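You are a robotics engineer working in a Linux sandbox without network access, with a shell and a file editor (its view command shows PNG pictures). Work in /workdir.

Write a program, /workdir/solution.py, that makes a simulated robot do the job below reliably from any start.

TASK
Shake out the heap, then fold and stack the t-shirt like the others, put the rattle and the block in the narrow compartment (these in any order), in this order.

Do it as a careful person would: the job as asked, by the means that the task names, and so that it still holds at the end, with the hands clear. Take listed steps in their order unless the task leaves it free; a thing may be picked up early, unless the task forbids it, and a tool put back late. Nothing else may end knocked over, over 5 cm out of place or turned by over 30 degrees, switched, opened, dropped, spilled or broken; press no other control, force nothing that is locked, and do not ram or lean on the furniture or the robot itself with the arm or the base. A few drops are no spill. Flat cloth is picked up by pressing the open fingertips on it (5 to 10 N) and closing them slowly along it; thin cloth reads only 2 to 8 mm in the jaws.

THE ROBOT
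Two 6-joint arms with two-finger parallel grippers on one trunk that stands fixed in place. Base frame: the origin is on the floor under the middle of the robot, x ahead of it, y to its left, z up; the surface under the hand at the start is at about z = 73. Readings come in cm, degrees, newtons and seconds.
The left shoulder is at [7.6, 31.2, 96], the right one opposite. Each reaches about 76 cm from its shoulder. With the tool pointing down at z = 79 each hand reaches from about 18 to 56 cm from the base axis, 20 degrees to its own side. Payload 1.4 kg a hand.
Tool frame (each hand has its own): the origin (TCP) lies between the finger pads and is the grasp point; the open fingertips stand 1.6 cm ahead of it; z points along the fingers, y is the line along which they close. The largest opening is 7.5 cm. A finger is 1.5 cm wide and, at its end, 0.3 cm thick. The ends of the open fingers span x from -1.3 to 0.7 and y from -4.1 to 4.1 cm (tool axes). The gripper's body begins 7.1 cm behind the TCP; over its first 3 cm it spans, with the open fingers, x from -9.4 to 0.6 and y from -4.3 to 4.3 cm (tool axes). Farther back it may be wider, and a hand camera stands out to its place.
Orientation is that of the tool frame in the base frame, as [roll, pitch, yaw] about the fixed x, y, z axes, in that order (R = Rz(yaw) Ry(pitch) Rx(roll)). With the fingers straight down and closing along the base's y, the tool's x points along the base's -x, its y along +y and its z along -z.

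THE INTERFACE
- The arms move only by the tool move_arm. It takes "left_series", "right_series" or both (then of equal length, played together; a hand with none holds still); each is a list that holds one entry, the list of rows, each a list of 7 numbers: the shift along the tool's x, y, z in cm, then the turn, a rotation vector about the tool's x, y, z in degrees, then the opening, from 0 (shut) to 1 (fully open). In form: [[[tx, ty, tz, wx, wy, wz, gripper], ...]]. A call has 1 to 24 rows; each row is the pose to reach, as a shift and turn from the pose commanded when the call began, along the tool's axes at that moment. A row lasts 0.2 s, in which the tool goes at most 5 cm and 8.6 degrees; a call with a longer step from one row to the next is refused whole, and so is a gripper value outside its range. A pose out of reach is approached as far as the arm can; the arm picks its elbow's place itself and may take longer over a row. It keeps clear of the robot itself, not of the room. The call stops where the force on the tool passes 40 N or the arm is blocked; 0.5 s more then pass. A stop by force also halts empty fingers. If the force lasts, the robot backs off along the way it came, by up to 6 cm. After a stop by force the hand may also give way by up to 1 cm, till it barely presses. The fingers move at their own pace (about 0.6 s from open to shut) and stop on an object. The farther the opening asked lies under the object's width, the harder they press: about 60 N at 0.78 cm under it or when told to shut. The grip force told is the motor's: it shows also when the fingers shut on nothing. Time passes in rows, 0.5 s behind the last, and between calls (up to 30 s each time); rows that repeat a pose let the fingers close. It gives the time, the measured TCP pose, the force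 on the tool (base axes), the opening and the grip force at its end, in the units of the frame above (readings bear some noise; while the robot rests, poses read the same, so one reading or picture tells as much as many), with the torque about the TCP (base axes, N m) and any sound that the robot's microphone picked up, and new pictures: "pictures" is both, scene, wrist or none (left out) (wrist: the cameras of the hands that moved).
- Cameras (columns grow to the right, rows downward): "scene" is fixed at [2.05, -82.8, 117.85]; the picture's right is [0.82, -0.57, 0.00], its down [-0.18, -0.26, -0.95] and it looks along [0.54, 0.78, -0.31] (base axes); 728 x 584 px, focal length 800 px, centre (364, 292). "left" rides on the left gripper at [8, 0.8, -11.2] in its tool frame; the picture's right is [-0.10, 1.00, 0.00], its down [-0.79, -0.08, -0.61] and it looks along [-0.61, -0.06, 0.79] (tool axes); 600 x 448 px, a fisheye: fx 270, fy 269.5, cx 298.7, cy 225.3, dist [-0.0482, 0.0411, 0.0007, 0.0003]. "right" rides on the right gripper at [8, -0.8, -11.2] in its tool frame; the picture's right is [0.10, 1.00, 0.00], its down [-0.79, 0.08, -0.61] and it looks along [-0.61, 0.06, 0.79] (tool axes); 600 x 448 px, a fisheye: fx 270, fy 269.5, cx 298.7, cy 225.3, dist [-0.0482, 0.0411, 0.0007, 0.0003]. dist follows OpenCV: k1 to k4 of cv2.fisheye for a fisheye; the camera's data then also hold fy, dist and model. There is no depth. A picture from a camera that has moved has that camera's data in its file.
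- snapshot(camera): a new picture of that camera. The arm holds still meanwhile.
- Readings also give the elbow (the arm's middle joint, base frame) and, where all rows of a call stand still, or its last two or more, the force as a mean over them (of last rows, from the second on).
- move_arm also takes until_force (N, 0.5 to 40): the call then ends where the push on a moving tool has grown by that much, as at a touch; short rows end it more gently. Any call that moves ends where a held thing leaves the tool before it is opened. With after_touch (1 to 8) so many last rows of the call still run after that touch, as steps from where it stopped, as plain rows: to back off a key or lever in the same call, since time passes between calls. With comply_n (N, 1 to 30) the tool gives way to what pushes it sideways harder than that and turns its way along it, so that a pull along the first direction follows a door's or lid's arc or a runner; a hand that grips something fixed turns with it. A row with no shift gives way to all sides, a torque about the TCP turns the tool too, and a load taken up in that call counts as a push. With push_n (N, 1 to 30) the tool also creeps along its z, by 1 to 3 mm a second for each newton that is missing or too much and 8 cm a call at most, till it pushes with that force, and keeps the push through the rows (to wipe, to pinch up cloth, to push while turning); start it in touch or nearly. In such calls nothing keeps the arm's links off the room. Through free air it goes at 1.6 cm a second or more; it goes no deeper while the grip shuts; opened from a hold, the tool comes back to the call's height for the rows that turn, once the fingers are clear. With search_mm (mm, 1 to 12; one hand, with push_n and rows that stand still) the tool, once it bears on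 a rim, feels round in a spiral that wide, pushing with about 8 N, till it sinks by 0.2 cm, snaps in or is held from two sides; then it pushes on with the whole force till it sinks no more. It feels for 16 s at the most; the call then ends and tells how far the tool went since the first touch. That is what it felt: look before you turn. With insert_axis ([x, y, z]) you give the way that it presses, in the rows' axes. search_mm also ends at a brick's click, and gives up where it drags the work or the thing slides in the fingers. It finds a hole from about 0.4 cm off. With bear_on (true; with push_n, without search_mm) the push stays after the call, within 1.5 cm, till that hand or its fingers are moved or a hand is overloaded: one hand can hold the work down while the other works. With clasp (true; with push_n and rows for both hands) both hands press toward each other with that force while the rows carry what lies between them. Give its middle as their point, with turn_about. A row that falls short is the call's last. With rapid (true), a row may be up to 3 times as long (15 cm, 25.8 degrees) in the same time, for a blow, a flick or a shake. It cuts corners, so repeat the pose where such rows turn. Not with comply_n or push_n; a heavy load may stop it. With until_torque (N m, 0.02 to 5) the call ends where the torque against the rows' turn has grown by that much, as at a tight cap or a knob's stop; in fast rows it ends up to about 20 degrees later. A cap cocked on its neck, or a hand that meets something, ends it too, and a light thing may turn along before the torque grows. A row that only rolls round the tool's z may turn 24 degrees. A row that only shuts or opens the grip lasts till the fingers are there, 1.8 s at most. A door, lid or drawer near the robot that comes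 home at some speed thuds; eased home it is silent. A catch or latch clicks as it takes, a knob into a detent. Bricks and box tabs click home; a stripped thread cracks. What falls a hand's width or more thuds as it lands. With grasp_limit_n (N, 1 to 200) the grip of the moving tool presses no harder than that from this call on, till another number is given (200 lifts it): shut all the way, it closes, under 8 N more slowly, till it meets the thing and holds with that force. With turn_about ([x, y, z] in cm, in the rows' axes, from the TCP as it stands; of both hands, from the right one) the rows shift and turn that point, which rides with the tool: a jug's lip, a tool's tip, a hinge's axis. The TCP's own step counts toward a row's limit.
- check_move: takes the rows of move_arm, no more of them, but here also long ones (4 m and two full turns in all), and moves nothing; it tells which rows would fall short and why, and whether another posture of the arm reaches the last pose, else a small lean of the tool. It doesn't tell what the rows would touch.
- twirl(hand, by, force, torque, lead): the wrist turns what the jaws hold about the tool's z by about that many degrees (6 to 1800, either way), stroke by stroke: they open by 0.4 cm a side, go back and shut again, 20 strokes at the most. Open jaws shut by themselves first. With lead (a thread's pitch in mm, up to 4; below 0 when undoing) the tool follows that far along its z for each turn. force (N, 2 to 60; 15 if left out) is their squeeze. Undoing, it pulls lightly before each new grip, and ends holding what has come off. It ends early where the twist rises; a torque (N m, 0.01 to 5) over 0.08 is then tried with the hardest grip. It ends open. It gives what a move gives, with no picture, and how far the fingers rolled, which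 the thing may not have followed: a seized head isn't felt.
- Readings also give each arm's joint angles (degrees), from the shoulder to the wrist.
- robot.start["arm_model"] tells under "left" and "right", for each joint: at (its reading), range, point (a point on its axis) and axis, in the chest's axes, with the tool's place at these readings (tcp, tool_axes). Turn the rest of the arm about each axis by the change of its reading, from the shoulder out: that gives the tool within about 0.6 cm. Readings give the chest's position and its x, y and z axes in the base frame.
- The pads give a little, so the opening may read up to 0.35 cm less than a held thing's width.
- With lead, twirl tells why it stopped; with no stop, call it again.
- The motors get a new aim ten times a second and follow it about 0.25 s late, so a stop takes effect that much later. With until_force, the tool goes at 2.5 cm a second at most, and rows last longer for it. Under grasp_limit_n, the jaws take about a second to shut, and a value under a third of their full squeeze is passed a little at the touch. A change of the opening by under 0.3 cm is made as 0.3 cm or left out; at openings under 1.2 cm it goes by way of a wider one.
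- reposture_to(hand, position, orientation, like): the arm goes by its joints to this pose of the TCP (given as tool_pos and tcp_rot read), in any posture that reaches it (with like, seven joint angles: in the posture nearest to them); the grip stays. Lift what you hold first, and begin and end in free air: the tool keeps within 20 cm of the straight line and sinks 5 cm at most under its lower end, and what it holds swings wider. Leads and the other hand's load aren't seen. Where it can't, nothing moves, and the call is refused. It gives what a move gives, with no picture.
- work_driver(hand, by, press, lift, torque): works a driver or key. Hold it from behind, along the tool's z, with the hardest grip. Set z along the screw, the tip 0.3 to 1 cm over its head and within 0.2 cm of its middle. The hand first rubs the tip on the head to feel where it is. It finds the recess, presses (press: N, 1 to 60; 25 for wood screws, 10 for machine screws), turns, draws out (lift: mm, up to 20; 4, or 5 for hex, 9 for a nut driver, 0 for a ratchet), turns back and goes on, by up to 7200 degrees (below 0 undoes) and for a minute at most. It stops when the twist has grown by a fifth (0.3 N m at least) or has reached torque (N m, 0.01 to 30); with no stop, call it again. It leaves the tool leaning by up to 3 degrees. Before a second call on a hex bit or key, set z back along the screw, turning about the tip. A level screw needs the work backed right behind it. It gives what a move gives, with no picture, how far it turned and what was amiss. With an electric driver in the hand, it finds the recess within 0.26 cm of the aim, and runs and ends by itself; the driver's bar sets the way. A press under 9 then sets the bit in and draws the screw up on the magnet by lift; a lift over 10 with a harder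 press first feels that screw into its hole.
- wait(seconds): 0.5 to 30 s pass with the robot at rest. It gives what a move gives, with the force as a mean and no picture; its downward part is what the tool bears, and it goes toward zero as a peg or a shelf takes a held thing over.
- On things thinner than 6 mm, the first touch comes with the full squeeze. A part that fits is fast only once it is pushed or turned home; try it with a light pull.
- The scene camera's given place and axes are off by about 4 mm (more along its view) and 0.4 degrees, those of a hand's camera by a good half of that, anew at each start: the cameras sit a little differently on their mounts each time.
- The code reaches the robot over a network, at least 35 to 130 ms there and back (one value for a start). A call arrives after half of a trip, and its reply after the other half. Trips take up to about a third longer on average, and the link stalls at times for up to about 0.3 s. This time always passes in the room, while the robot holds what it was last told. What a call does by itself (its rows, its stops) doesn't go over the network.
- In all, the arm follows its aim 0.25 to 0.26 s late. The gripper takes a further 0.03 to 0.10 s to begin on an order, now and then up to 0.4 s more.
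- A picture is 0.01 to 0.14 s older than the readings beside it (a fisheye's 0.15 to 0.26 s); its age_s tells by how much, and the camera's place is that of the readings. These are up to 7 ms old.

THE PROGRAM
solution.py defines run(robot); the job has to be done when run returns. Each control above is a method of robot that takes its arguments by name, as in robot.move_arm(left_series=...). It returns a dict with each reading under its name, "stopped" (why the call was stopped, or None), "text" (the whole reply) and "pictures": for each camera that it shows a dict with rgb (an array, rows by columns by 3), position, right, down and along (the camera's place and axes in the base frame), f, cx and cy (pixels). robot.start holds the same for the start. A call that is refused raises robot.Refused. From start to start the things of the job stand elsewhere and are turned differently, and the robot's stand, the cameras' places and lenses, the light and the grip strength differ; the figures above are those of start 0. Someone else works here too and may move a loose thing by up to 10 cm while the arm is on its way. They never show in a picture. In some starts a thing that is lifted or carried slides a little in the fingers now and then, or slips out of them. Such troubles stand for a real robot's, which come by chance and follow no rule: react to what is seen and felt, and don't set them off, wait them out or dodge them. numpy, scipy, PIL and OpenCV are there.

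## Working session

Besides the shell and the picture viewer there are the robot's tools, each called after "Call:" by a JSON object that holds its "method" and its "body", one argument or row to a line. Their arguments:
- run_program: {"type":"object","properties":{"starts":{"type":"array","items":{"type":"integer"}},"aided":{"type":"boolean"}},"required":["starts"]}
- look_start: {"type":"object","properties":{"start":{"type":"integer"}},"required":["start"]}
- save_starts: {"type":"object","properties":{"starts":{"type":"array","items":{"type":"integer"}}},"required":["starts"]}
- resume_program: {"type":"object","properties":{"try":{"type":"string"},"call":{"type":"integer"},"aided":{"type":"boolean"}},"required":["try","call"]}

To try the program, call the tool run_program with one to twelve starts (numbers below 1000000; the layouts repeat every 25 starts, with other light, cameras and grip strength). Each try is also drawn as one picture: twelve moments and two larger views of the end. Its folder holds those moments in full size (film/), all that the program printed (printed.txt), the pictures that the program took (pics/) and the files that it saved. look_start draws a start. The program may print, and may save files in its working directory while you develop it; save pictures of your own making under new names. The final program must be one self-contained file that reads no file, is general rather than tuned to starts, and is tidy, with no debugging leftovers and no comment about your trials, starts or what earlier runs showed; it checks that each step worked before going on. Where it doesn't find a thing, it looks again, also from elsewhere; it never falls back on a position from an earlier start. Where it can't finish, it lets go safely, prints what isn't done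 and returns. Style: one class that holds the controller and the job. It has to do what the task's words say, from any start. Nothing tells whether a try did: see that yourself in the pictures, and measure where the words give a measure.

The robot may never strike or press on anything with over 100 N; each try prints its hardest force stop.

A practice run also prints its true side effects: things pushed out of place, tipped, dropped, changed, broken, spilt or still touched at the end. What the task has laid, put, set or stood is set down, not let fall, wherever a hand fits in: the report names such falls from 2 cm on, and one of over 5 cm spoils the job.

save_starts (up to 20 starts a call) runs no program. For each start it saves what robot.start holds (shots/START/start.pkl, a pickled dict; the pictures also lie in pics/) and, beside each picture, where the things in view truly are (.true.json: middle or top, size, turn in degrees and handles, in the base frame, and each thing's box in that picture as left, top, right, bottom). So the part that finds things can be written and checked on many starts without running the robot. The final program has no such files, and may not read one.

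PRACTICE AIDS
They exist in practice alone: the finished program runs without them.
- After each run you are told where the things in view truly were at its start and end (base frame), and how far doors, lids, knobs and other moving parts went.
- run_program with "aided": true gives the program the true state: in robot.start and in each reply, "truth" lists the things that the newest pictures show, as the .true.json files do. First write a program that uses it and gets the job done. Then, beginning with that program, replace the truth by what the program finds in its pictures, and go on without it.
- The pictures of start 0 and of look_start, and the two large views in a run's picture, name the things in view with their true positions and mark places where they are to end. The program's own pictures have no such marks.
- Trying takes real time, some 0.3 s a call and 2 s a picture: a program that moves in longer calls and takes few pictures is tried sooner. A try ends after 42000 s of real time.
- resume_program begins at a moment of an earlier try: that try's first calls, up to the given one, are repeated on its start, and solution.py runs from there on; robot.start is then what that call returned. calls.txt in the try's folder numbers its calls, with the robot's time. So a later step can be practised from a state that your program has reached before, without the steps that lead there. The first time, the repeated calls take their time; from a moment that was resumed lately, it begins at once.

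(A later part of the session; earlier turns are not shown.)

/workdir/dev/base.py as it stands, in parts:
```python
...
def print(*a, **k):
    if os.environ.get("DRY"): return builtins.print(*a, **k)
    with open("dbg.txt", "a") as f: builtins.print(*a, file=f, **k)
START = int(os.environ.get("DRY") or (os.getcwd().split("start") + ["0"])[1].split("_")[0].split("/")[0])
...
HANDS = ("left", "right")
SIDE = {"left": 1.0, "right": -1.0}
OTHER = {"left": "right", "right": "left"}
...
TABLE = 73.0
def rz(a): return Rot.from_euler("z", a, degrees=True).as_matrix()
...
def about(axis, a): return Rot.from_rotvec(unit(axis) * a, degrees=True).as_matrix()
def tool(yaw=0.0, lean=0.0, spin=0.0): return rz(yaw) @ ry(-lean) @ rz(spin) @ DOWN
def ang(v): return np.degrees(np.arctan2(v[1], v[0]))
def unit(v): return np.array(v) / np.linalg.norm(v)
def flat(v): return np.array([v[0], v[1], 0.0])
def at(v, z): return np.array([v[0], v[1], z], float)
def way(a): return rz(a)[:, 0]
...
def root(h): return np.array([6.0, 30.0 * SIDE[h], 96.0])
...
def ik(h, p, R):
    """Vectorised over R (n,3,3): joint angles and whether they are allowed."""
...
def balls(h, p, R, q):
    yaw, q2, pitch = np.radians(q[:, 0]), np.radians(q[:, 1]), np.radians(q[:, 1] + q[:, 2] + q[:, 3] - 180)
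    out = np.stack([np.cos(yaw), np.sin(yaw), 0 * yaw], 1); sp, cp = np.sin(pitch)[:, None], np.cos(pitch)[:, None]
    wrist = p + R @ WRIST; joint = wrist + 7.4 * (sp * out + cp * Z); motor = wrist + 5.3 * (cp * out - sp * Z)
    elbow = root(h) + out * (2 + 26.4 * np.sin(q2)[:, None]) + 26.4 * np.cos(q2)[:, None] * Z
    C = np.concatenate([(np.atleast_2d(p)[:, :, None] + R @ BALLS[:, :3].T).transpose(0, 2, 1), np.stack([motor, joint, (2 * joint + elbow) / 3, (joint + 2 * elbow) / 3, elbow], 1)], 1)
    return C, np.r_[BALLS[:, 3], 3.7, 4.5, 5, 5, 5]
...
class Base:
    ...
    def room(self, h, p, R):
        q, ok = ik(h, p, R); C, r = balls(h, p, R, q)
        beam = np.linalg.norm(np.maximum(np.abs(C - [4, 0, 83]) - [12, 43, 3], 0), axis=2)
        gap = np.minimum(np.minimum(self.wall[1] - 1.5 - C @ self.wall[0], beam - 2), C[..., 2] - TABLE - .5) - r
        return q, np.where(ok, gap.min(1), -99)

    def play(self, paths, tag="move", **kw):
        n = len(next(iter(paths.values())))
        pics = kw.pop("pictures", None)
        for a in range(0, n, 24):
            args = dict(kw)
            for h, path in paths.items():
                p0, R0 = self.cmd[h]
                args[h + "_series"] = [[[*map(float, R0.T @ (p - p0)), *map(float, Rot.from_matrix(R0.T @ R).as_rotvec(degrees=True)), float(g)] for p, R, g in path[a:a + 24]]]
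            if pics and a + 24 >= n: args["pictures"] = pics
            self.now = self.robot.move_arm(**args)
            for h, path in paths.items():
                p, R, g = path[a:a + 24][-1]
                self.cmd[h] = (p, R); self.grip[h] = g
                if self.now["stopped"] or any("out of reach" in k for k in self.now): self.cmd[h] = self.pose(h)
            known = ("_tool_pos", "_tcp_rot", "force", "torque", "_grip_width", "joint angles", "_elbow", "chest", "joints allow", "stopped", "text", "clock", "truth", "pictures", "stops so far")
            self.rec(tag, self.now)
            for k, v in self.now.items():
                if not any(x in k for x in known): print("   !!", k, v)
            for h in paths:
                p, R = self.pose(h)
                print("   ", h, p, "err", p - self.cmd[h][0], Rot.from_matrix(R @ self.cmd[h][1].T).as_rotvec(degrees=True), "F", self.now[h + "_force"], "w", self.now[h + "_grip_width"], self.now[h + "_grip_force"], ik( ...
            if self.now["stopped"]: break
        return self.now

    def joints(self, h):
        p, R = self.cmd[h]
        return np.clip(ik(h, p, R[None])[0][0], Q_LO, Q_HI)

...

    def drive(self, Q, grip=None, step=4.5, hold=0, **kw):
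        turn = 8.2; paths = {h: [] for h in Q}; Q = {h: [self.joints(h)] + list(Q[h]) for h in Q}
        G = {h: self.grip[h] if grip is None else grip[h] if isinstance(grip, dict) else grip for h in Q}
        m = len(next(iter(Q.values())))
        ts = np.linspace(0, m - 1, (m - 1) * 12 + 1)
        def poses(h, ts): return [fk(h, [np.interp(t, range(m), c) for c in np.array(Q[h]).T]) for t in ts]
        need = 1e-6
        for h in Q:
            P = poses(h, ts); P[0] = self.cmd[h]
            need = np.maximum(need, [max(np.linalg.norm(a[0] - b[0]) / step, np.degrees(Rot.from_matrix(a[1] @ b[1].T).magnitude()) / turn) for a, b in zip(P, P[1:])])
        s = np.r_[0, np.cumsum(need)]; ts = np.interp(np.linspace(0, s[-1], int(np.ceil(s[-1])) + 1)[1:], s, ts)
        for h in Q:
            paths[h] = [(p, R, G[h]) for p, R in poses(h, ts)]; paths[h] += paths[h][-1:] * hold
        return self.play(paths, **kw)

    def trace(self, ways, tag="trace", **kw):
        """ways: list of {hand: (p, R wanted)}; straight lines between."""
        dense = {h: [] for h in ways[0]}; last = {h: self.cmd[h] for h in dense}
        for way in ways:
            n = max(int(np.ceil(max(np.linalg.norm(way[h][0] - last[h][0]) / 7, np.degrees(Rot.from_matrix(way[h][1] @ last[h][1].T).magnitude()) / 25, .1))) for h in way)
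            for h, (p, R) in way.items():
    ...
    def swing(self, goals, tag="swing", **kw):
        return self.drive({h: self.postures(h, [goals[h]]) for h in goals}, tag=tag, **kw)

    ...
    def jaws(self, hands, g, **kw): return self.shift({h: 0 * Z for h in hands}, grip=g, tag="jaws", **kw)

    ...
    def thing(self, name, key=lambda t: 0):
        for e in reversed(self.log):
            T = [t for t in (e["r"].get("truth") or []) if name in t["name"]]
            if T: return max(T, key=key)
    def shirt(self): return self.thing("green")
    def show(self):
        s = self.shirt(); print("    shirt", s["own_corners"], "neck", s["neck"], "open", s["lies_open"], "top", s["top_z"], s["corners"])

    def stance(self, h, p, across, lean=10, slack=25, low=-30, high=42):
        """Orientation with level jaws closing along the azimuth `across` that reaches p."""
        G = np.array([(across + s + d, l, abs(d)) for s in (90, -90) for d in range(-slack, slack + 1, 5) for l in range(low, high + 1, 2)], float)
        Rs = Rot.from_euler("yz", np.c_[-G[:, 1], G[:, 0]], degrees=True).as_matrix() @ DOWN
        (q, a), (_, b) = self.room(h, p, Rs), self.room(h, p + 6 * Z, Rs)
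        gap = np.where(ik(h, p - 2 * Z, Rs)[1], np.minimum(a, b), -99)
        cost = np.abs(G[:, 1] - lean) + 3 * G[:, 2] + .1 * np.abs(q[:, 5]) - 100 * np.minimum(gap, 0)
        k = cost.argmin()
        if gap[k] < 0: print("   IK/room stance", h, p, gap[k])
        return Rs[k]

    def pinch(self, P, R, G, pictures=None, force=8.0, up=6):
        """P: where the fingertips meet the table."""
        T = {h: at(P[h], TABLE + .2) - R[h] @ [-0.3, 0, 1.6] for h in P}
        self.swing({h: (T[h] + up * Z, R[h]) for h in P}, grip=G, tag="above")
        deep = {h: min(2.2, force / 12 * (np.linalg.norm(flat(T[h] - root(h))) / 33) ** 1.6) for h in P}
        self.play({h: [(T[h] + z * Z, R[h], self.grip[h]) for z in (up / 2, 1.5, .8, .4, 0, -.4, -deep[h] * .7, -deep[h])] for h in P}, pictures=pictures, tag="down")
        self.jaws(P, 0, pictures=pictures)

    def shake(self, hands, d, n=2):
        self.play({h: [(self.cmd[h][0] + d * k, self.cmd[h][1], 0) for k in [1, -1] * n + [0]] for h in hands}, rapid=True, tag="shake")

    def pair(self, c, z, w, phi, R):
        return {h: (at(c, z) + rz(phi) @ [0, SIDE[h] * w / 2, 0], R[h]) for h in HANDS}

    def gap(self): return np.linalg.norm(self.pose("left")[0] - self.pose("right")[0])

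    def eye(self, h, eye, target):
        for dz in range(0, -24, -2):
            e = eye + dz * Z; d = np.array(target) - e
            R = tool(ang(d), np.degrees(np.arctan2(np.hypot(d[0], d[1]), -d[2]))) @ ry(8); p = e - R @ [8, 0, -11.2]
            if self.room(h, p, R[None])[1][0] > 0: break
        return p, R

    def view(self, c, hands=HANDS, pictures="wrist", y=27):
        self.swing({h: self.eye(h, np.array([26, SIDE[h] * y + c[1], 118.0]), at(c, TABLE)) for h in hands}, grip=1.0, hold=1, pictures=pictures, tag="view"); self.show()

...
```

View /tmp/v.png

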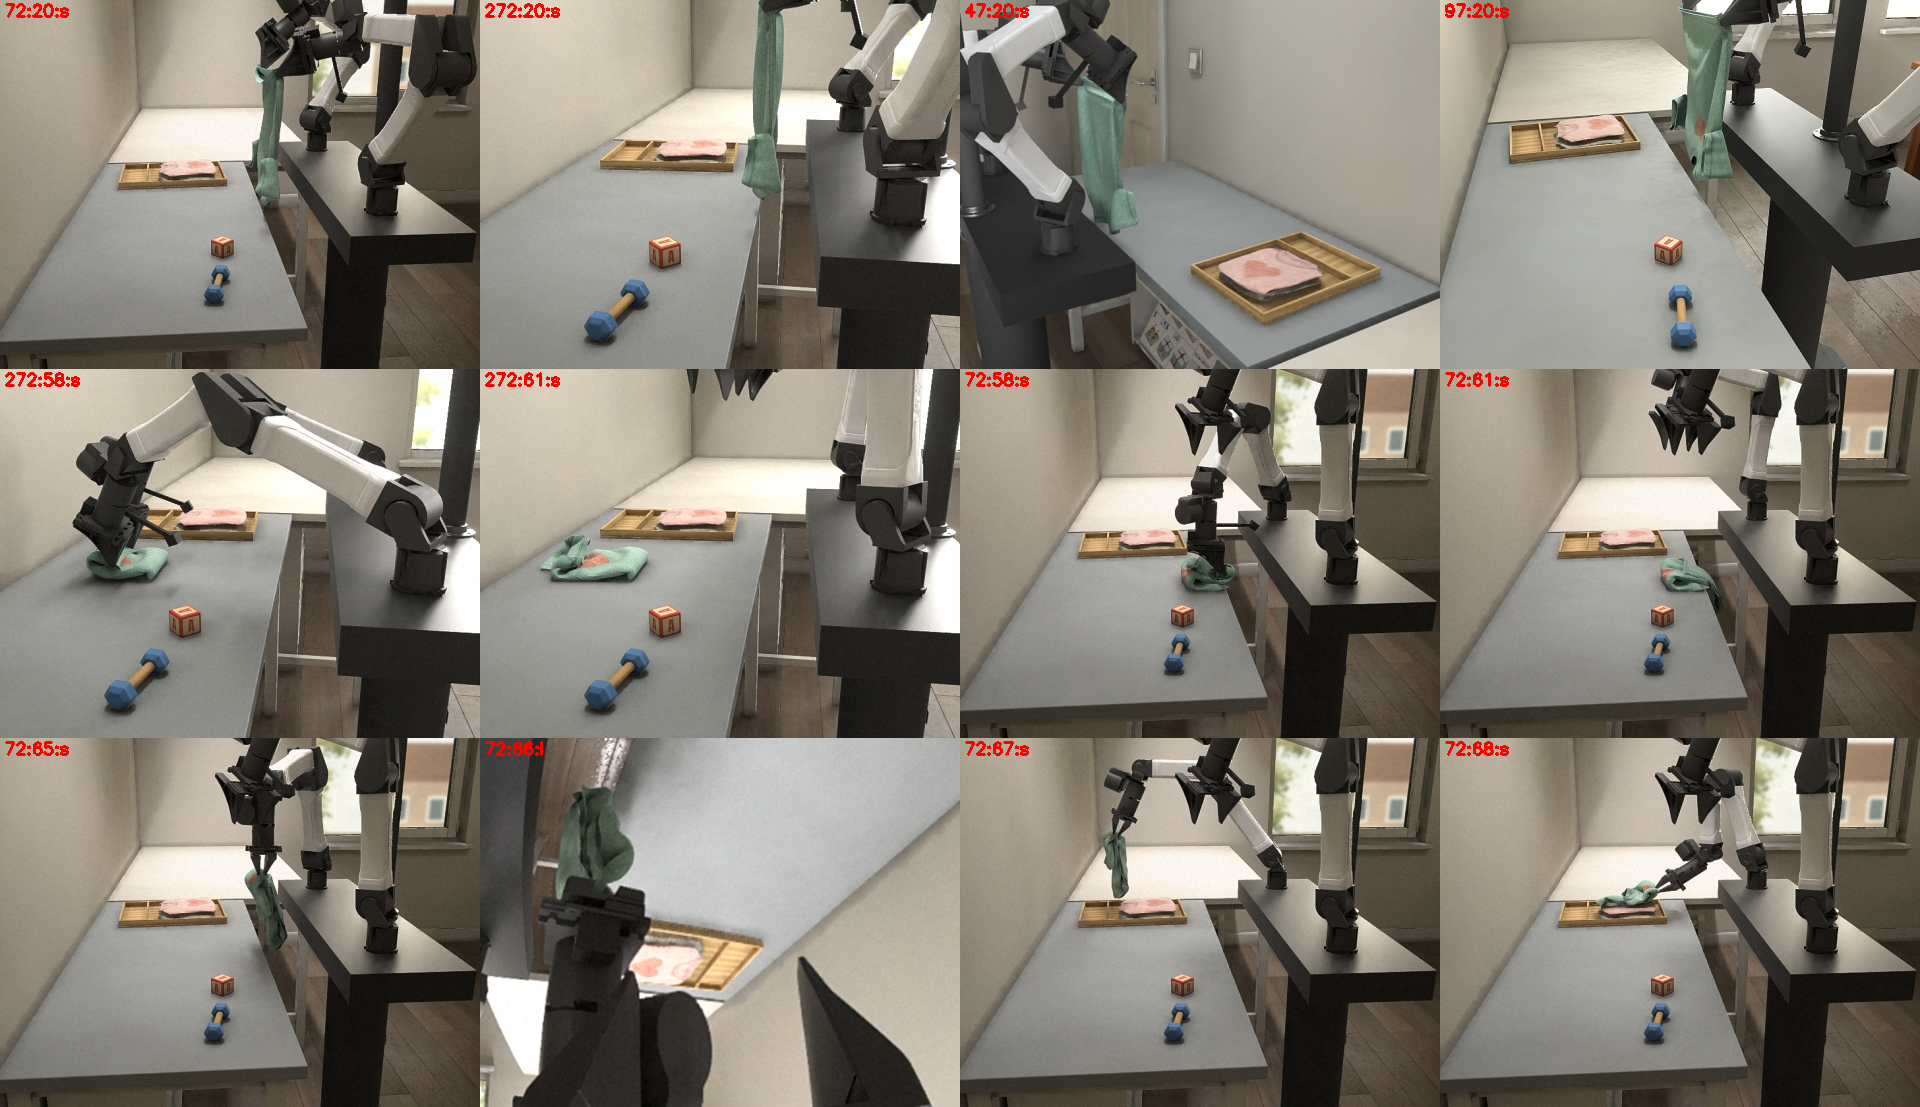

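```bash
cd /workdir/dev && cat > /tmp/a.py <<'E'
import sys,os,glob,pickle
os.environ['DRY']='1';sys.path.insert(0,'/workdir/dev')
from base import *
def d(r):
    B=[]
    for h in HANDS:
        p=np.array(r[h+'_tool_pos']);R=Rot.from_euler('xyz',r[h+'_tcp_rot'],degrees=True).as_matrix()[None]
        C,rad=balls(h,p,R,ik(h,p,R)[0]);B.append(C[0])
    D=np.linalg.norm(B[0][:,None]-B[1][None],axis=2)-rad[:,None]-rad[None]
    return round(D.min(),1),tuple(map(int,np.unravel_index(D.argmin(),D.shape)))
hit=[];ok=[]
for f in glob.glob('/workdir/runs/00[89]*/log.pkl'):
    for e in pickle.load(open(f,'rb')):
        r=e['r']
        if 'left_tool_pos' not in r: continue
        (hit if any('out of reach' in k and 'other arm' in str(v) for k,v in r.items()) else ok).append(d(r))
print(sorted(hit));print(sorted(ok)[:25])
E
python /tmp/a.py; cat > /tmp/a.py <<'E'
import pickle,cv2,numpy as np
a=pickle.load(open('/workdir/shots/0/start.pkl','rb'))['pictures']['scene']['rgb'][0:250,0:300]
L=pickle.load(open('/workdir/runs/009_start72/log.pkl','rb'))
b=L[65]['r']['pictures']['scene']['rgb'][120:245,320:470]
L=pickle.load(open('/workdir/runs/008_start22/log.pkl','rb'))
c=[e for e in L if e['tag']=='shut'][-1]['r']['pictures']['left']['rgb'][150:400,150:450];c=(255*(c/255)**.5).astype(np.uint8)
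cv2.imwrite('/tmp/v.png',np.hstack([cv2.resize(x,(660,550),interpolation=cv2.INTER_CUBIC) for x in (a,b,c)])[...,::-1])
E
python /tmp/a.py
```

```text
[(0.7, (7, 7)), (0.7, (7, 7)), (0.8, (7, 7)), (1.2, (7, 7)), (4.2, (1, 8)), (4.6, (1, 8)), (5.1, (8, 2)), (5.1, (8, 2)), (5.2, (8, 2)), (5.2, (8, 2)), (7.5, (1, 8)), (8.2, (3, 8)), (8.5, (1, 9)), (8.6, (8, 2)), (8.9, (1, 9)), (9.2, (8, 2)), (9.3, (8, 2)), (9.4, (8, 2)), (9.4, (8, 2)), (9.4, (8, 2)), (9.6, (8, 2)), (10.2, (3, 9)), (10.4, (3, 9)), (10.5, (3, 9))]
[(0.7, (7, 7)), (0.8, (7, 7)), (1.0, (7, 7)), (1.7, (7, 7)), (1.7, (7, 7)), (1.8, (7, 7)), (2.0, (7, 7)), (2.0, (7, 7)), (2.0, (7, 7)), (2.2, (7, 7)), (2.2, (7, 7)), (2.3, (7, 7)), (2.7, (7, 7)), (3.6, (3, 2)), (3.8, (3, 2)), (3.9, (3, 2)), (4.0, (3, 2)), (4.1, (3, 2)), (4.2, (3, 2)), (4.3, (3, 2)), (4.3, (3, 2)), (4.4, (3, 2)), (4.7, (8, 0)), (4.8, (7, 7)), (4.8, (7, 7))]
```

View /tmp/v.png

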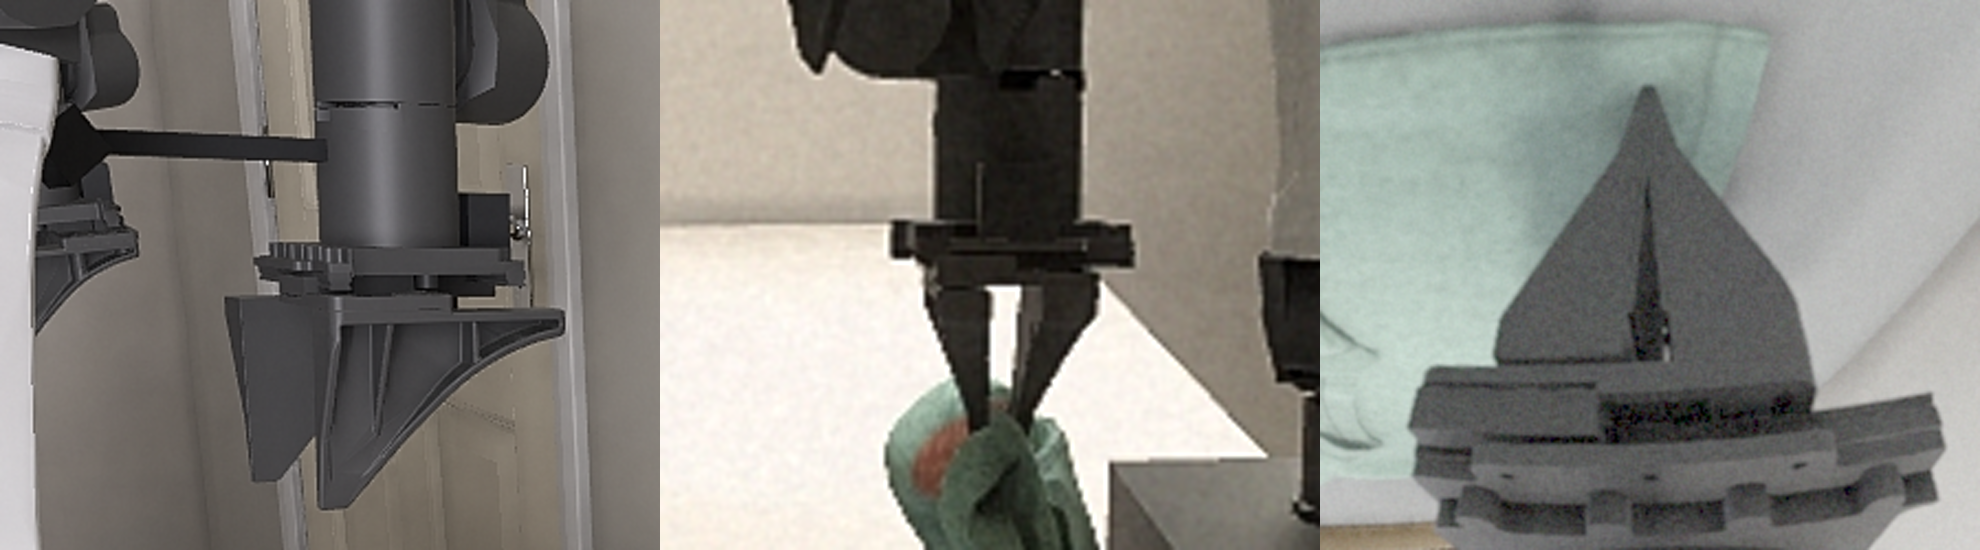

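```bash
cd /workdir/dev && python - <<'E'
s=open('base.py').read()
s=s.replace('''            if self.now["stopped"]: break
        return self.now
''','''            if self.now["stopped"] or self.short(): break
        return self.now

    def short(self): return any("out of reach" in k for k in self.now)
''')
s=s.replace('''    def drive(self, Q, grip=None, step=4.5, hold=0, **kw):
        turn = 8.2; paths''','''    def drive(self, Q, grip=None, step=4.5, hold=0, turn=8.0, **kw):
        paths''')
s=s.replace('''        return self.play(paths, **kw)

    def trace''','''        self.play(paths, **kw)
        if self.short() and turn > 3:
            k = sum(np.abs(np.array(Q[h]) - self.joints(h)).sum(1) for h in Q).argmin()
            return self.drive({h: Q[h][min(k + 1, m - 1):] for h in Q}, grip, step * .6, hold, turn * .6, **kw)
        return self.now

    def trace''')
s=s.replace('''def stance(self, h, p, across, lean=10, slack=25, low=-30, high=42):''','''def stance(self, h, p, across, lean=10, slack=25, low=-30, high=42, sides=(90, -90)):''').replace("for s in (90, -90) for d","for s in sides for d")
s=s.replace('''    def view(self, c, hands=HANDS, pictures="wrist", y=27):
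        self.swing({h: self.eye(h, np.array([26, SIDE[h] * y + c[1], 118.0]), at(c, TABLE))''','''    def view(self, c, hands=HANDS, pictures="wrist", y=27, x=26):
        self.swing({h: self.eye(h, np.array([x, SIDE[h] * y + c[1], 118.0]), at(c, TABLE))''')
s=s.replace('''    def gap(self):''','''    def park(self, h): return root(h) + rz(SIDE[h] * 25) @ [22, 0, 8], tool(SIDE[h] * 25, 20)

    def gap(self):''')
s=s.replace('''        self.swing({h: (T[h] + up * Z, R[h]) for h in P}, grip=G, tag="above")''','''        self.swing({h: (T[h] + up * Z, R[h]) if h in P else self.park(h) for h in HANDS}, grip=G, tag="above")''')
open('base.py','w').write(s)
E
cat > e6.py <<'E'
DRY = os.environ.get("DRY")
def look(b, c, h="right"):
    b.swing({h: b.eye(h, at(flat(c) - unit(flat(c - root(h))) * 12, 116), at(c, TABLE)), OTHER[h]: b.park(OTHER[h])}, grip=1.0, hold=1, pictures="both", tag="view"); b.show()

def open_by_cuffs(b, y0, x0):
    s = b.shirt(); c = flat(s["centre"]); a = ang(np.array(s["neck"]) - c) + 23
    s3 = c + rz(a) @ [-7.2, 6.8, 75]; s2 = c + rz(a) @ [4.0, -9.3, 75]
    b.pinch(dict(left=s3, right=s2), dict(left=b.stance("left", s3, a + 130, 0), right=tool(a + 85, 30)), dict(left=.45, right=.6), force=5, up=7)
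    R = dict(left=tool(10, 10), right=tool(50, 10)); H = dict(left=tool(-20, 55, 30), right=tool(5, 55, 45))
    P = lambda x, z, w, R=R: b.pair([x0 + x, y0], z, w, 0, R)
    b.trace([P(-3, 95, 26), P(-8, 110, 38, H), P(-8, 110, 45.5, H)]); print("gap", b.gap())
    w = b.gap()
    b.shake(HANDS, way(0) * 4)
    b.trace([P(-14, 104, w)], hold=2)
    b.trace([P(-9, 93, w), P(7, 78, w), P(14, 75.6, w)], step=3.5)
    b.jaws(HANDS, .5)
    b.trace([P(14, 78, w + 5), P(12, 86, w + 6)])
    look(b, at([x0, y0], 73))

def open_by_hem(b, y0, x0):
    C = np.array(b.shirt()["own_corners"]); L, R_ = (C[0], C[1]) if C[0][1] > C[1][1] else (C[1], C[0])
    if DRY: L, R_ = at([x0 - 13, y0 + 14.5], 73), at([x0 - 13, y0 - 14.5], 73)
    e = unit(flat(L - R_)); n = np.array([e[1], -e[0], 0])
    P = dict(left=at(L - e * .8 + n * .8, 75), right=at(R_ + e * .8 + n * .8, 75))
    R = {h: b.stance(h, P[h], ang(n) - SIDE[h] * 135, 25, sides=(0,), slack=40) for h in HANDS}
    b.pinch(P, R, .5, pictures="wrist")
    P = lambda x, z, w, R=R: b.pair([x0 + x, y0], z, w, 0, R)
    H = {h: tool(-SIDE[h] * 70, 75) for h in HANDS}; E = {h: tool(-SIDE[h] * 45, 35) for h in HANDS}
    b.trace([P(-7, 92, 25), P(-10, 115, 25, H)])
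    b.shake(HANDS, way(0) * 4)
    b.trace([P(-20, 113, 26.5, H)], hold=3, pictures="scene"); print("gap", b.gap())
    w = min(26.5, b.gap() + .3)
    b.trace([P(-16, 103, w, H), P(6, 81, w, E), P(16, 75.2, w, E)], step=3.5)
    b.jaws(HANDS, .35)
    b.trace([P(19, 75.4, w + 6, E), P(16, 84, w + 8, E)], step=2.5)
    look(b, at([x0, y0], 73))

def tip(R): return R @ [-0.3, 0, 1.6]

def fold(b, h, m, u, d, height, tilt, g=.5):
    """m: the cloth point under the inner fingertip; it travels d along u."""
    p0 = at(m - u * g * 3.75, 75)
    R = b.stance(h, p0, ang(u), slack=40)
    b.pinch({h: p0}, {h: R}, g, pictures="wrist")
    p0 = at(p0, 73.5); p1 = at(m + u * d, 74.6); Rt = lambda t: about(np.cross(Z, u), tilt * t / np.pi) @ R
    b.trace([{h: (p0 + (p1 - p0) * (1 - np.cos(t)) / 2 + height * np.sin(t) * Z - tip(Rt(t)), Rt(t))} for t in np.linspace(0, np.pi, 9)[1:]], step=2.5, pictures="wrist")
    b.jaws([h], .35)
    p, R = b.cmd[h]
    b.trace([{h: (p + u * 5, R)}, {h: (p + u * 6 + 9 * Z, R)}], step=2.5, pictures="wrist"); b.show()

def side_fold(b, h, k, F):
    o, a, e = F; s = SIDE[h]
    def now():
        C = np.array(b.shirt()["own_corners"])
        if DRY: return o + e * s * 14.5, o + e * s * 21.7 + a * 30
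        return (C[0], C[3]) if h == "left" else (C[1], C[2])
    tilt = (0, 25)[k % 2]
    m = flat(now()[0]) - e * s * 2.3 + a * 3
    fold(b, h, m, -s * e, 2 * (s * (m - o) @ e - 8.4), 3, tilt)
    m = flat(now()[1]) - e * s * 3.8 - a * 2.2; t = o + a * 27.5 + e * s * .4
    fold(b, h, m, unit(t - m), np.linalg.norm(t - m), 7, tilt, .55)
    look(b, o + a * 19, h)

def half_fold(b, k, F):
    o, a, e = F
    M = {h: o + a * 2.5 + e * SIDE[h] * 6.2 for h in HANDS}; g = .65
    R = {h: b.stance(h, at(M[h], 75), ang(-a) - SIDE[h] * 50, 40, sides=(0,), slack=40) for h in HANDS}
    P = {h: at(M[h] + R[h][:, 1] * SIDE[h] * g * 3.75, 75) for h in HANDS}
    b.pinch(P, R, g, pictures="wrist")
    R1 = {h: tool(ang(-a) - SIDE[h] * 95, 40) for h in HANDS}
    height = (14, 8)[k // 2 % 2]; ways = []
    for t in np.linspace(0, np.pi, 9)[1:]:
        f = (1 - np.cos(t)) / 2; ways.append({})
        for h in HANDS:
            Rt = Rot.from_rotvec(Rot.from_matrix(R1[h] @ R[h].T).as_rotvec() * f).as_matrix() @ R[h]
            p0, p1 = at(M[h], 73.5), at(M[h] + a * 30, 74.8)
            ways[-1][h] = (p0 + (p1 - p0) * f + height * np.sin(t) * Z - tip(Rt), Rt)
    b.trace(ways, step=3, pictures="both")
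    b.jaws(HANDS, .4)
    b.trace([{h: (b.cmd[h][0] + a * 5 + Z * z + SIDE[h] * e * z, b.cmd[h][1]) for h in HANDS} for z in (.5, 10)], step=2.5)
    look(b, o + a * 28)

def carry(b, k, F):
    o, a, e = F; h = "right"; s = b.shirt(); C = np.array(s["corners"]); wide = k // 4 % 2
    m = C[np.argsort(C @ a)[:2]].mean(0); m = flat(m - e * ((m - s["centre"]) @ e))
    if DRY: m = o + a * 19
    R = tool(ang(-e), -40 if wide else 0); hold = np.array([-4.6, 0, -3.2]) if wide else np.array([-.6, 0, .6])
    G = lambda p, R: {h: (p - R @ hold, R)}
    p = m + a * 1.5
    b.pinch({h: at(p + R @ ([-.3, 0, 1.6] - hold), 75)}, {h: R}, 1.0, pictures="both", up=8, force=5)
    b.trace([G(at(p + a * 4, 85), R), G(at(p + a * 10, 98), R)], step=3, hold=2, pictures="both"); b.show()
    b.swing(dict(left=b.eye("left", np.array([22, 22, 100.0]), at(p + a * 10, 90))), pictures="wrist", tag="hang")
    pile = b.thing("compartment"); f = way(pile["yaw"] + 90); c = flat(pile["top"]) - 17.8 * f
    R = tool(ang(f) - 90, -40 if wide else 0); T = lambda t: about(np.cross(f, Z), t) @ R
    b.trace([G(at(c + f * 11, 99), T(10))], step=3, hold=3, pictures="scene"); b.show()
    b.trace([G(at(c + f * 9, 94), T(15)), G(at(c - f * 1, 86), T(45)), G(at(c - f * 5, 81.5), T(65)), G(at(c - f * 8, 80.7), T(70))], step=2.5, pictures="both"); b.show()
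    b.jaws([h], .4)
    p, R = b.cmd[h]
    b.trace([{h: (p - f * 6 + Z, R)}, {h: (p - f * 6 + 11 * Z, R)}], step=3)
    b.swing({h: b.eye(h, at(c - f * 14, 108), at(c, 78))}, grip=1.0, hold=1, pictures="both", tag="view"); b.show(); print(c, f, b.thing("folded", lambda t: t["centre"][2]))

def job(b):
    k = START // 25
    y0, x0 = -6, 47; b.wall = (way(0), 77)
    open_by_cuffs(b, y0, x0)
    open_by_hem(b, y0, x0)
    s = b.shirt(); C = np.array(s["own_corners"]); o = flat(C[:2].mean(0)); a = unit(flat(s["neck"]) - o); o = flat(s["neck"]) - 37.6 * a
    if DRY: o, a = flat([x0 + 18, y0]), way(180)
    F = (o, a, np.cross(a, Z))
    side_fold(b, "right", k, F); side_fold(b, "left", k, F)
    half_fold(b, k, F)
    carry(b, k, F)
E
cat base.py e6.py > ../solution.py; for s in 22 197; do ( time python dry.py $s ) > /tmp/o.txt 2>&1; grep -E -A1 "IK|Error|real|line" /tmp/o.txt | cut -c1-150 | head -30; grep clock /tmp/o.txt | tail -1; done
```

```text
  File "/workdir/solution.py", line 226, in run
    try: job(b)
--
  File "/workdir/solution.py", line 334, in job
    open_by_hem(b, y0, x0)
--
  File "/workdir/solution.py", line 254, in open_by_hem
    b.pinch(P, R, .5, pictures="wrist")
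--
  File "/workdir/solution.py", line 201, in pinch
    self.play({h: [(T[h] + z * Z, R[h], self.grip[h]) for z in (up / 2, 1.5, .8, .4, 0, -.4, -deep[h] * .7, -deep[h])] for h in P}, pictures=pictures,
--
  File "/workdir/solution.py", line 98, in play
    self.now = self.robot.move_arm(**args)
--
  File "/workdir/dev/dry.py", line 18, in move_arm
    assert np.linalg.norm(p - s.p[h][0]) <= 5 * k and np.degrees(Rot.from_matrix(R @ s.p[h][1].T).magnitude()) <= 8.6 * k, "step"
--
AssertionError: step

--
AssertionError: step

--
real	0m1.122s
user	0m1.234s
11 above wall 0.6 clock 25.4 stop None
  File "/workdir/solution.py", line 226, in run
    try: job(b)
--
  File "/workdir/solution.py", line 334, in job
    open_by_hem(b, y0, x0)
--
  File "/workdir/solution.py", line 254, in open_by_hem
    b.pinch(P, R, .5, pictures="wrist")
--
  File "/workdir/solution.py", line 201, in pinch
    self.play({h: [(T[h] + z * Z, R[h], self.grip[h]) for z in (up / 2, 1.5, .8, .4, 0, -.4, -deep[h] * .7, -deep[h])] for h in P}, pictures=pictures,
--
  File "/workdir/solution.py", line 98, in play
    self.now = self.robot.move_arm(**args)
--
  File "/workdir/dev/dry.py", line 18, in move_arm
    assert np.linalg.norm(p - s.p[h][0]) <= 5 * k and np.degrees(Rot.from_matrix(R @ s.p[h][1].T).magnitude()) <= 8.6 * k, "step"
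--
AssertionError: step

--
AssertionError: step

--
real	0m1.082s
user	0m1.150s
11 above wall 0.6 clock 25.4 stop None
```

```bash
cd /workdir/dev && python - <<'E'
s=open('base.py').read()
old='''        self.play({h: [(T[h] + z * Z, R[h], self.grip[h]) for z in (up / 2, 1.5,'''
new='''        R = {h: self.cmd[h][1] for h in P}
        self.play({h: [(T[h] + z * Z, R[h], self.grip[h]) for z in (up / 2, 1.5,'''
assert old in s
s=s.replace(old,new)
old='''(q, a), (_, b) = self.room(h, p, Rs), self.room(h, p + 6 * Z, Rs)'''
new='''p = at(p, TABLE + .2) - Rs @ [-0.3, 0, 1.6]
        (q, a), (_, b) = self.room(h, p, Rs), self.room(h, p + 6 * Z, Rs)'''
assert old in s
s=s.replace(old,new).replace('print("   IK/room stance", h, p, gap[k])','print("   IK/room stance", h, p[k], gap[k])')
open('base.py','w').write(s)
E
cat base.py e6.py > ../solution.py; for s in 22 197; do ( time python dry.py $s ) > /tmp/o.txt 2>&1; grep -E -A1 "IK|Error|real|line" /tmp/o.txt | cut -c1-150 | head -30; grep clock /tmp/o.txt | tail -1; done; grep -A2 " down " /tmp/o.txt | sed 's/err.*w//' | cut -c1-120
```

```text
real	0m3.208s
user	0m3.022s
63 view wall 2.5 clock 132.8 stop None
real	0m2.853s
user	0m2.851s
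63 view wall 2.4 clock 133.8 stop None
2 down wall 0.0 clock 5.0 stop None
    left [40.5  2.6 74.1]  3.375 0.1 [-33.  56.  78.  46.   0.  66.]
    right [ 49.7 -15.7  73.7]  4.5 0.0 [13. 50. 92. 25. 27. 62.]
--
12 down wall 0.5 clock 27.6 stop None
    left [35.5  8.4 73.8]  3.75 0.1 [ -32.   42.  106.   38.  -23. -104.]
    right [ 35.2 -20.1  74.1]  3.75 0.0 [ 21.  31. 126.  28.   9. 114.]
--
22 down wall 1.1 clock 49.0 stop None
    right [ 61.2 -20.1  73. ]  3.75 0.0 [ 10.  75.  42.  43.  -4. -10.]
23 jaws wall 1.1 clock 49.8 stop None
--
28 down wall 1.3 clock 59.0 stop None
    right [ 36.6 -26.   74.1]  4.125 0.0 [  7.  31. 125.  14.  -1.  -8.]
29 jaws wall 1.3 clock 59.8 stop None
--
35 down wall 1.5 clock 73.0 stop None
    left [61.   8.1 72.8]  3.75 0.1 [-23.  77.  40.  37.  11.  21.]
36 jaws wall 1.5 clock 73.8 stop None
--
41 down wall 1.6 clock 83.0 stop None
    left [36.6 14.  74. ]  4.125 0.1 [-27.  37. 115.  19.   5.  27.]
42 jaws wall 1.6 clock 83.8 stop None
--
48 down wall 1.8 clock 97.0 stop None
    left [63.6  2.7 72.3]  4.875 0.1 [-22.  82.  35.  26. -17. -22.]
    right [ 63.6 -14.7  72.5]  4.875 0.0 [10. 70. 58. 18. 24. 32.]
--
55 down wall 2.1 clock 114.0 stop None
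    right [44.5 -0.4 73.8]  7.5 0.0 [ 21.  69.  68.  46.  39. -91.]
56 jaws wall 2.1 clock 114.8 stop None
```

Call:
{"method": "run_program", "body": {
  "starts": [22,47,72,97,122,147,172,197],
  "aided": true
}}

```text
start 22: the program ran to its end; ended at 114 s after 48 calls; force stops 0; side effects: gift tray was pushed out of place; picture: runs/010_start22/film.png
truly, at the start (base frame, cm): green baby t-shirt middle [47.1, -4.9, 75.3], its own corners (two of the hem, then the upper outer ends) [[38.0, -4.9, 73.2], [43.6, -12.1, 74.5], [50.6, -14.7, 74.1], [45.9, 5.8, 73.1]], the middle of its top edge [56.8, -10.5, 74.5], 24% lying open; rattle middle [40.8, 39.3, 74.6], turned -101.0 degrees; narrow compartment top [65.1, -43.4, 73.6], turned -87.0 degrees; block middle [38.9, 22.0, 74.9], turned -47.0 degrees; folded baby t-shirt middle [47.4, -44.8, 76.6], turned -86.0 degrees; folded baby t-shirt middle [48.0, -44.1, 74.6], turned -88.0 degrees
truly, at the end (base frame, cm): green baby t-shirt middle [48.9, 10.3, 74.8], its own corners (two of the hem, then the upper outer ends) [[42.1, 5.5, 75.3], [60.5, -2.0, 74.7], [38.1, 11.2, 75.3], [54.9, 23.3, 73.3]], the middle of its top edge [41.1, 15.9, 73.2], 31% lying open; rattle middle [40.8, 39.3, 74.6], turned -101.0 degrees; narrow compartment top [65.5, -9.2, 73.6], turned -93.0 degrees; wooden gift tray middle [52.6, -8.5, 74.3], turned -93.0 degrees; folded baby t-shirt middle [47.3, -7.7, 74.6], turned -92.0 degrees; folded baby t-shirt middle [44.8, -10.0, 76.6], turned -103.0 degrees
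truly, parts that move: light switch rocker turns from -7 (shut) to 7 (open) degrees: -7 at the start, -7 to -7 on the way, -7 at the end
EXC     return self._answer()
           ~~~~~~~~~~~~^^
Refused: row 1 steps farther than a row can; nothing moved

start 47: the program ran to its end; ended at 144 s after 63 calls; force stops 0; side effects: none; picture: runs/010_start47/film.png
truly, at the start (base frame, cm): green baby t-shirt middle [47.1, -4.9, 75.3], its own corners (two of the hem, then the upper outer ends) [[38.0, -4.8, 73.2], [43.6, -12.1, 74.5], [50.6, -14.7, 74.1], [45.9, 5.8, 73.1]], the middle of its top edge [56.9, -10.5, 74.5], 24% lying open; rattle middle [40.7, 39.3, 74.6], turned -101.0 degrees; narrow compartment top [65.1, -43.3, 73.6], turned -87.0 degrees; block middle [38.9, 22.0, 74.9], turned -47.0 degrees
truly, at the end (base frame, cm): green baby t-shirt middle [44.0, -42.9, 79.0], its own corners (two of the hem, then the upper outer ends) [[53.0, -34.0, 76.7], [52.1, -48.8, 78.3], [44.7, -38.8, 79.5], [43.4, -43.9, 78.6]], the middle of its top edge [52.8, -41.2, 78.2], 27% lying open; rattle middle [40.7, 39.3, 74.6], turned -101.0 degrees; narrow compartment top [65.1, -43.6, 73.6], turned -87.0 degrees; block middle [38.9, 22.0, 74.9], turned -47.0 degrees; folded baby t-shirt middle [47.4, -44.9, 76.6], turned -86.0 degrees; folded baby t-shirt middle [48.0, -44.3, 74.6], turned -88.0 degrees; wooden gift tray middle [52.3, -44.3, 74.3], turned -87.0 degrees
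truly, parts that move: light switch rocker turns from -7 (shut) to 7 (open) degrees: -7 at the start, -7 to -7 on the way, -7 at the end

start 72: the program ran to its end; ended at 140 s after 63 calls; force stops 0; side effects: none; picture: runs/010_start72/film.png
truly, at the start (base frame, cm): green baby t-shirt middle [47.1, -4.9, 75.3], its own corners (two of the hem, then the upper outer ends) [[38.0, -4.8, 73.2], [43.6, -12.1, 74.5], [50.6, -14.7, 74.1], [45.9, 5.8, 73.1]], the middle of its top edge [56.9, -10.5, 74.5], 24% lying open; rattle middle [40.7, 39.3, 74.6], turned -101.0 degrees; narrow compartment top [65.1, -43.3, 73.6], turned -87.0 degrees; block middle [38.9, 22.0, 74.9], turned -47.0 degrees
truly, at the end (base frame, cm): green baby t-shirt middle [52.9, -37.7, 77.8], its own corners (two of the hem, then the upper outer ends) [[64.7, -41.1, 73.9], [43.2, -40.2, 79.1], [55.0, -32.2, 76.2], [47.0, -29.2, 74.2]], the middle of its top edge [47.2, -28.1, 73.2], 33% lying open; rattle middle [40.7, 39.3, 74.6], turned -101.0 degrees; narrow compartment top [65.1, -43.8, 73.6], turned -87.0 degrees; block middle [38.9, 22.0, 74.9], turned -47.0 degrees; folded baby t-shirt middle [47.4, -45.0, 76.6], turned -86.0 degrees; folded baby t-shirt middle [47.9, -44.4, 74.6], turned -89.0 degrees; wooden gift tray middle [52.2, -44.4, 74.3], turned -87.0 degrees
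truly, parts that move: light switch rocker turns from -7 (shut) to 7 (open) degrees: -7 at the start, -7 to -7 on the way, -7 at the end

start 97: the program ran to its end; ended at 140 s after 63 calls; force stops 0; side effects: none; picture: runs/010_start97/film.png
truly, at the start (base frame, cm): green baby t-shirt middle [47.1, -4.9, 75.3], its own corners (two of the hem, then the upper outer ends) [[38.0, -4.9, 73.2], [43.6, -12.1, 74.5], [50.6, -14.7, 74.1], [45.9, 5.8, 73.1]], the middle of its top edge [56.8, -10.5, 74.5], 24% lying open; rattle middle [40.8, 39.3, 74.6], turned -101.0 degrees; narrow compartment top [65.1, -43.4, 73.6], turned -87.0 degrees; block middle [38.9, 22.0, 74.9], turned -47.0 degrees; folded baby t-shirt middle [47.4, -44.8, 76.6], turned -86.0 degrees; folded baby t-shirt middle [48.0, -44.1, 74.6], turned -88.0 degrees
truly, at the end (base frame, cm): green baby t-shirt middle [45.4, -43.7, 79.5], its own corners (two of the hem, then the upper outer ends) [[52.5, -34.2, 75.9], [53.1, -45.0, 77.8], [56.5, -53.1, 77.8], [46.3, -44.9, 79.2]], the middle of its top edge [52.5, -43.2, 82.4], 28% lying open; rattle middle [40.8, 39.3, 74.6], turned -101.0 degrees; narrow compartment top [65.1, -43.7, 73.6], turned -87.0 degrees; block middle [38.9, 22.0, 74.9], turned -47.0 degrees; folded baby t-shirt middle [47.4, -45.0, 76.6], turned -86.0 degrees; folded baby t-shirt middle [47.9, -44.4, 74.6], turned -89.0 degrees; wooden gift tray middle [52.2, -44.4, 74.3], turned -87.0 degrees
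truly, parts that move: light switch rocker turns from -7 (shut) to 7 (open) degrees: -7 at the start, -7 to -7 on the way, -7 at the end

start 122: the program ran to its end; ended at 157 s after 63 calls; force stops 0; side effects: none; picture: runs/010_start122/film.png
truly, at the start (base frame, cm): green baby t-shirt middle [47.1, -4.9, 75.3], its own corners (two of the hem, then the upper outer ends) [[38.0, -4.8, 73.2], [43.6, -12.1, 74.5], [50.6, -14.7, 74.1], [45.9, 5.8, 73.1]], the middle of its top edge [56.9, -10.5, 74.5], 24% lying open; rattle middle [40.7, 39.3, 74.6], turned -101.0 degrees; narrow compartment top [65.1, -43.3, 73.6], turned -87.0 degrees; block middle [38.9, 22.0, 74.9], turned -47.0 degrees; folded baby t-shirt middle [47.4, -44.7, 76.6], turned -85.0 degrees; folded baby t-shirt middle [48.0, -44.1, 74.6], turned -88.0 degrees
truly, at the end (base frame, cm): green baby t-shirt middle [39.9, -46.2, 79.1], its own corners (two of the hem, then the upper outer ends) [[46.5, -36.5, 76.1], [31.2, -37.1, 73.2], [46.3, -51.5, 80.4], [49.1, -39.4, 78.4]], the middle of its top edge [49.5, -49.4, 79.3], 31% lying open; rattle middle [40.7, 39.3, 74.6], turned -101.0 degrees; narrow compartment top [65.1, -43.7, 73.6], turned -87.0 degrees; block middle [38.9, 22.0, 74.9], turned -47.0 degrees; folded baby t-shirt middle [42.8, -46.8, 76.6], turned -95.0 degrees; folded baby t-shirt middle [45.5, -45.5, 74.6], turned -92.0 degrees; wooden gift tray middle [52.2, -44.4, 74.3], turned -87.0 degrees
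truly, parts that move: light switch rocker turns from -7 (shut) to 7 (open) degrees: -7 at the start, -7 to -7 on the way, -7 at the end

start 147: the program ran to its end; ended at 152 s after 63 calls; force stops 0; side effects: none; picture: runs/010_start147/film.png
truly, at the start (base frame, cm): green baby t-shirt middle [47.1, -4.9, 75.3], its own corners (two of the hem, then the upper outer ends) [[38.0, -4.8, 73.2], [43.6, -12.1, 74.5], [50.6, -14.7, 74.1], [45.9, 5.8, 73.1]], the middle of its top edge [56.9, -10.5, 74.5], 24% lying open; rattle middle [40.7, 39.3, 74.6], turned -101.0 degrees; narrow compartment top [65.1, -43.3, 73.6], turned -87.0 degrees; block middle [38.9, 22.0, 74.9], turned -47.0 degrees; folded baby t-shirt middle [47.4, -44.7, 76.6], turned -85.0 degrees; folded baby t-shirt middle [48.0, -44.1, 74.6], turned -88.0 degrees; wooden gift tray middle [52.3, -44.1, 74.3], turned -87.0 degrees
truly, at the end (base frame, cm): green baby t-shirt middle [43.3, -44.2, 78.9], its own corners (two of the hem, then the upper outer ends) [[53.5, -38.7, 75.8], [31.1, -36.9, 73.2], [49.9, -44.7, 78.7], [47.0, -48.1, 77.8]], the middle of its top edge [53.6, -48.0, 77.6], 34% lying open; rattle middle [40.7, 39.3, 74.6], turned -101.0 degrees; narrow compartment top [65.1, -43.6, 73.6], turned -87.0 degrees; block middle [38.9, 22.0, 74.9], turned -47.0 degrees; folded baby t-shirt middle [43.5, -47.0, 76.6], turned -97.0 degrees; folded baby t-shirt middle [45.7, -45.7, 74.6], turned -94.0 degrees; wooden gift tray middle [52.2, -44.3, 74.3], turned -87.0 degrees
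truly, parts that move: light switch rocker turns from -7 (shut) to 7 (open) degrees: -7 at the start, -7 to -7 on the way, -7 at the end

start 172: the program ran to its end; ended at 148 s after 63 calls; force stops 0; side effects: none; picture: runs/010_start172/film.png
truly, at the start (base frame, cm): green baby t-shirt middle [47.1, -4.9, 75.3], its own corners (two of the hem, then the upper outer ends) [[38.0, -4.8, 73.2], [43.6, -12.1, 74.5], [50.6, -14.7, 74.1], [45.9, 5.8, 73.1]], the middle of its top edge [56.9, -10.5, 74.5], 24% lying open; rattle middle [40.7, 39.3, 74.6], turned -101.0 degrees; narrow compartment top [65.1, -43.3, 73.6], turned -87.0 degrees; block middle [38.9, 22.0, 74.9], turned -47.0 degrees
truly, at the end (base frame, cm): green baby t-shirt middle [49.7, -7.3, 73.8], its own corners (two of the hem, then the upper outer ends) [[68.4, -3.4, 74.4], [65.6, -6.6, 73.6], [38.7, -5.2, 74.5], [38.2, -10.7, 75.3]], the middle of its top edge [32.6, -7.1, 73.2], 49% lying open; rattle middle [40.7, 39.3, 74.6], turned -101.0 degrees; narrow compartment top [65.1, -43.8, 73.6], turned -87.0 degrees; block middle [38.9, 22.0, 74.9], turned -47.0 degrees; folded baby t-shirt middle [42.5, -46.7, 76.6], turned -95.0 degrees; folded baby t-shirt middle [45.5, -45.4, 74.6], turned -92.0 degrees; wooden gift tray middle [52.2, -44.4, 74.3], turned -87.0 degrees
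truly, parts that move: light switch rocker turns from -7 (shut) to 7 (open) degrees: -7 at the start, -7 to -7 on the way, -7 at the end

start 197: the program ran to its end; ended at 140 s after 63 calls; force stops 0; side effects: none; picture: runs/010_start197/film.png
truly, at the start (base frame, cm): green baby t-shirt middle [47.1, -4.9, 75.3], its own corners (two of the hem, then the upper outer ends) [[38.0, -4.9, 73.2], [43.6, -12.1, 74.5], [50.6, -14.7, 74.1], [45.9, 5.8, 73.1]], the middle of its top edge [56.8, -10.5, 74.5], 24% lying open; rattle middle [40.8, 39.3, 74.6], turned -101.0 degrees; narrow compartment top [65.1, -43.4, 73.6], turned -87.0 degrees; block middle [38.9, 22.0, 74.9], turned -47.0 degrees; folded baby t-shirt middle [47.4, -44.8, 76.6], turned -86.0 degrees; folded baby t-shirt middle [48.0, -44.1, 74.6], turned -88.0 degrees
truly, at the end (base frame, cm): green baby t-shirt middle [52.5, -31.7, 76.4], its own corners (two of the hem, then the upper outer ends) [[44.2, -42.5, 80.0], [52.7, -46.8, 77.4], [55.8, -24.5, 74.2], [49.4, -21.2, 73.7]], the middle of its top edge [53.2, -18.1, 73.2], 33% lying open; rattle middle [40.8, 39.3, 74.6], turned -101.0 degrees; narrow compartment top [65.1, -43.8, 73.6], turned -87.0 degrees; block middle [38.9, 22.0, 74.9], turned -47.0 degrees; folded baby t-shirt middle [42.8, -46.9, 76.6], turned -95.0 degrees; folded baby t-shirt middle [45.5, -45.5, 74.6], turned -92.0 degrees; wooden gift tray middle [52.2, -44.4, 74.3], turned -87.0 degrees
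truly, parts that move: light switch rocker turns from -7 (shut) to 7 (open) degrees: -7 at the start, -7 to -7 on the way, -7 at the end
```

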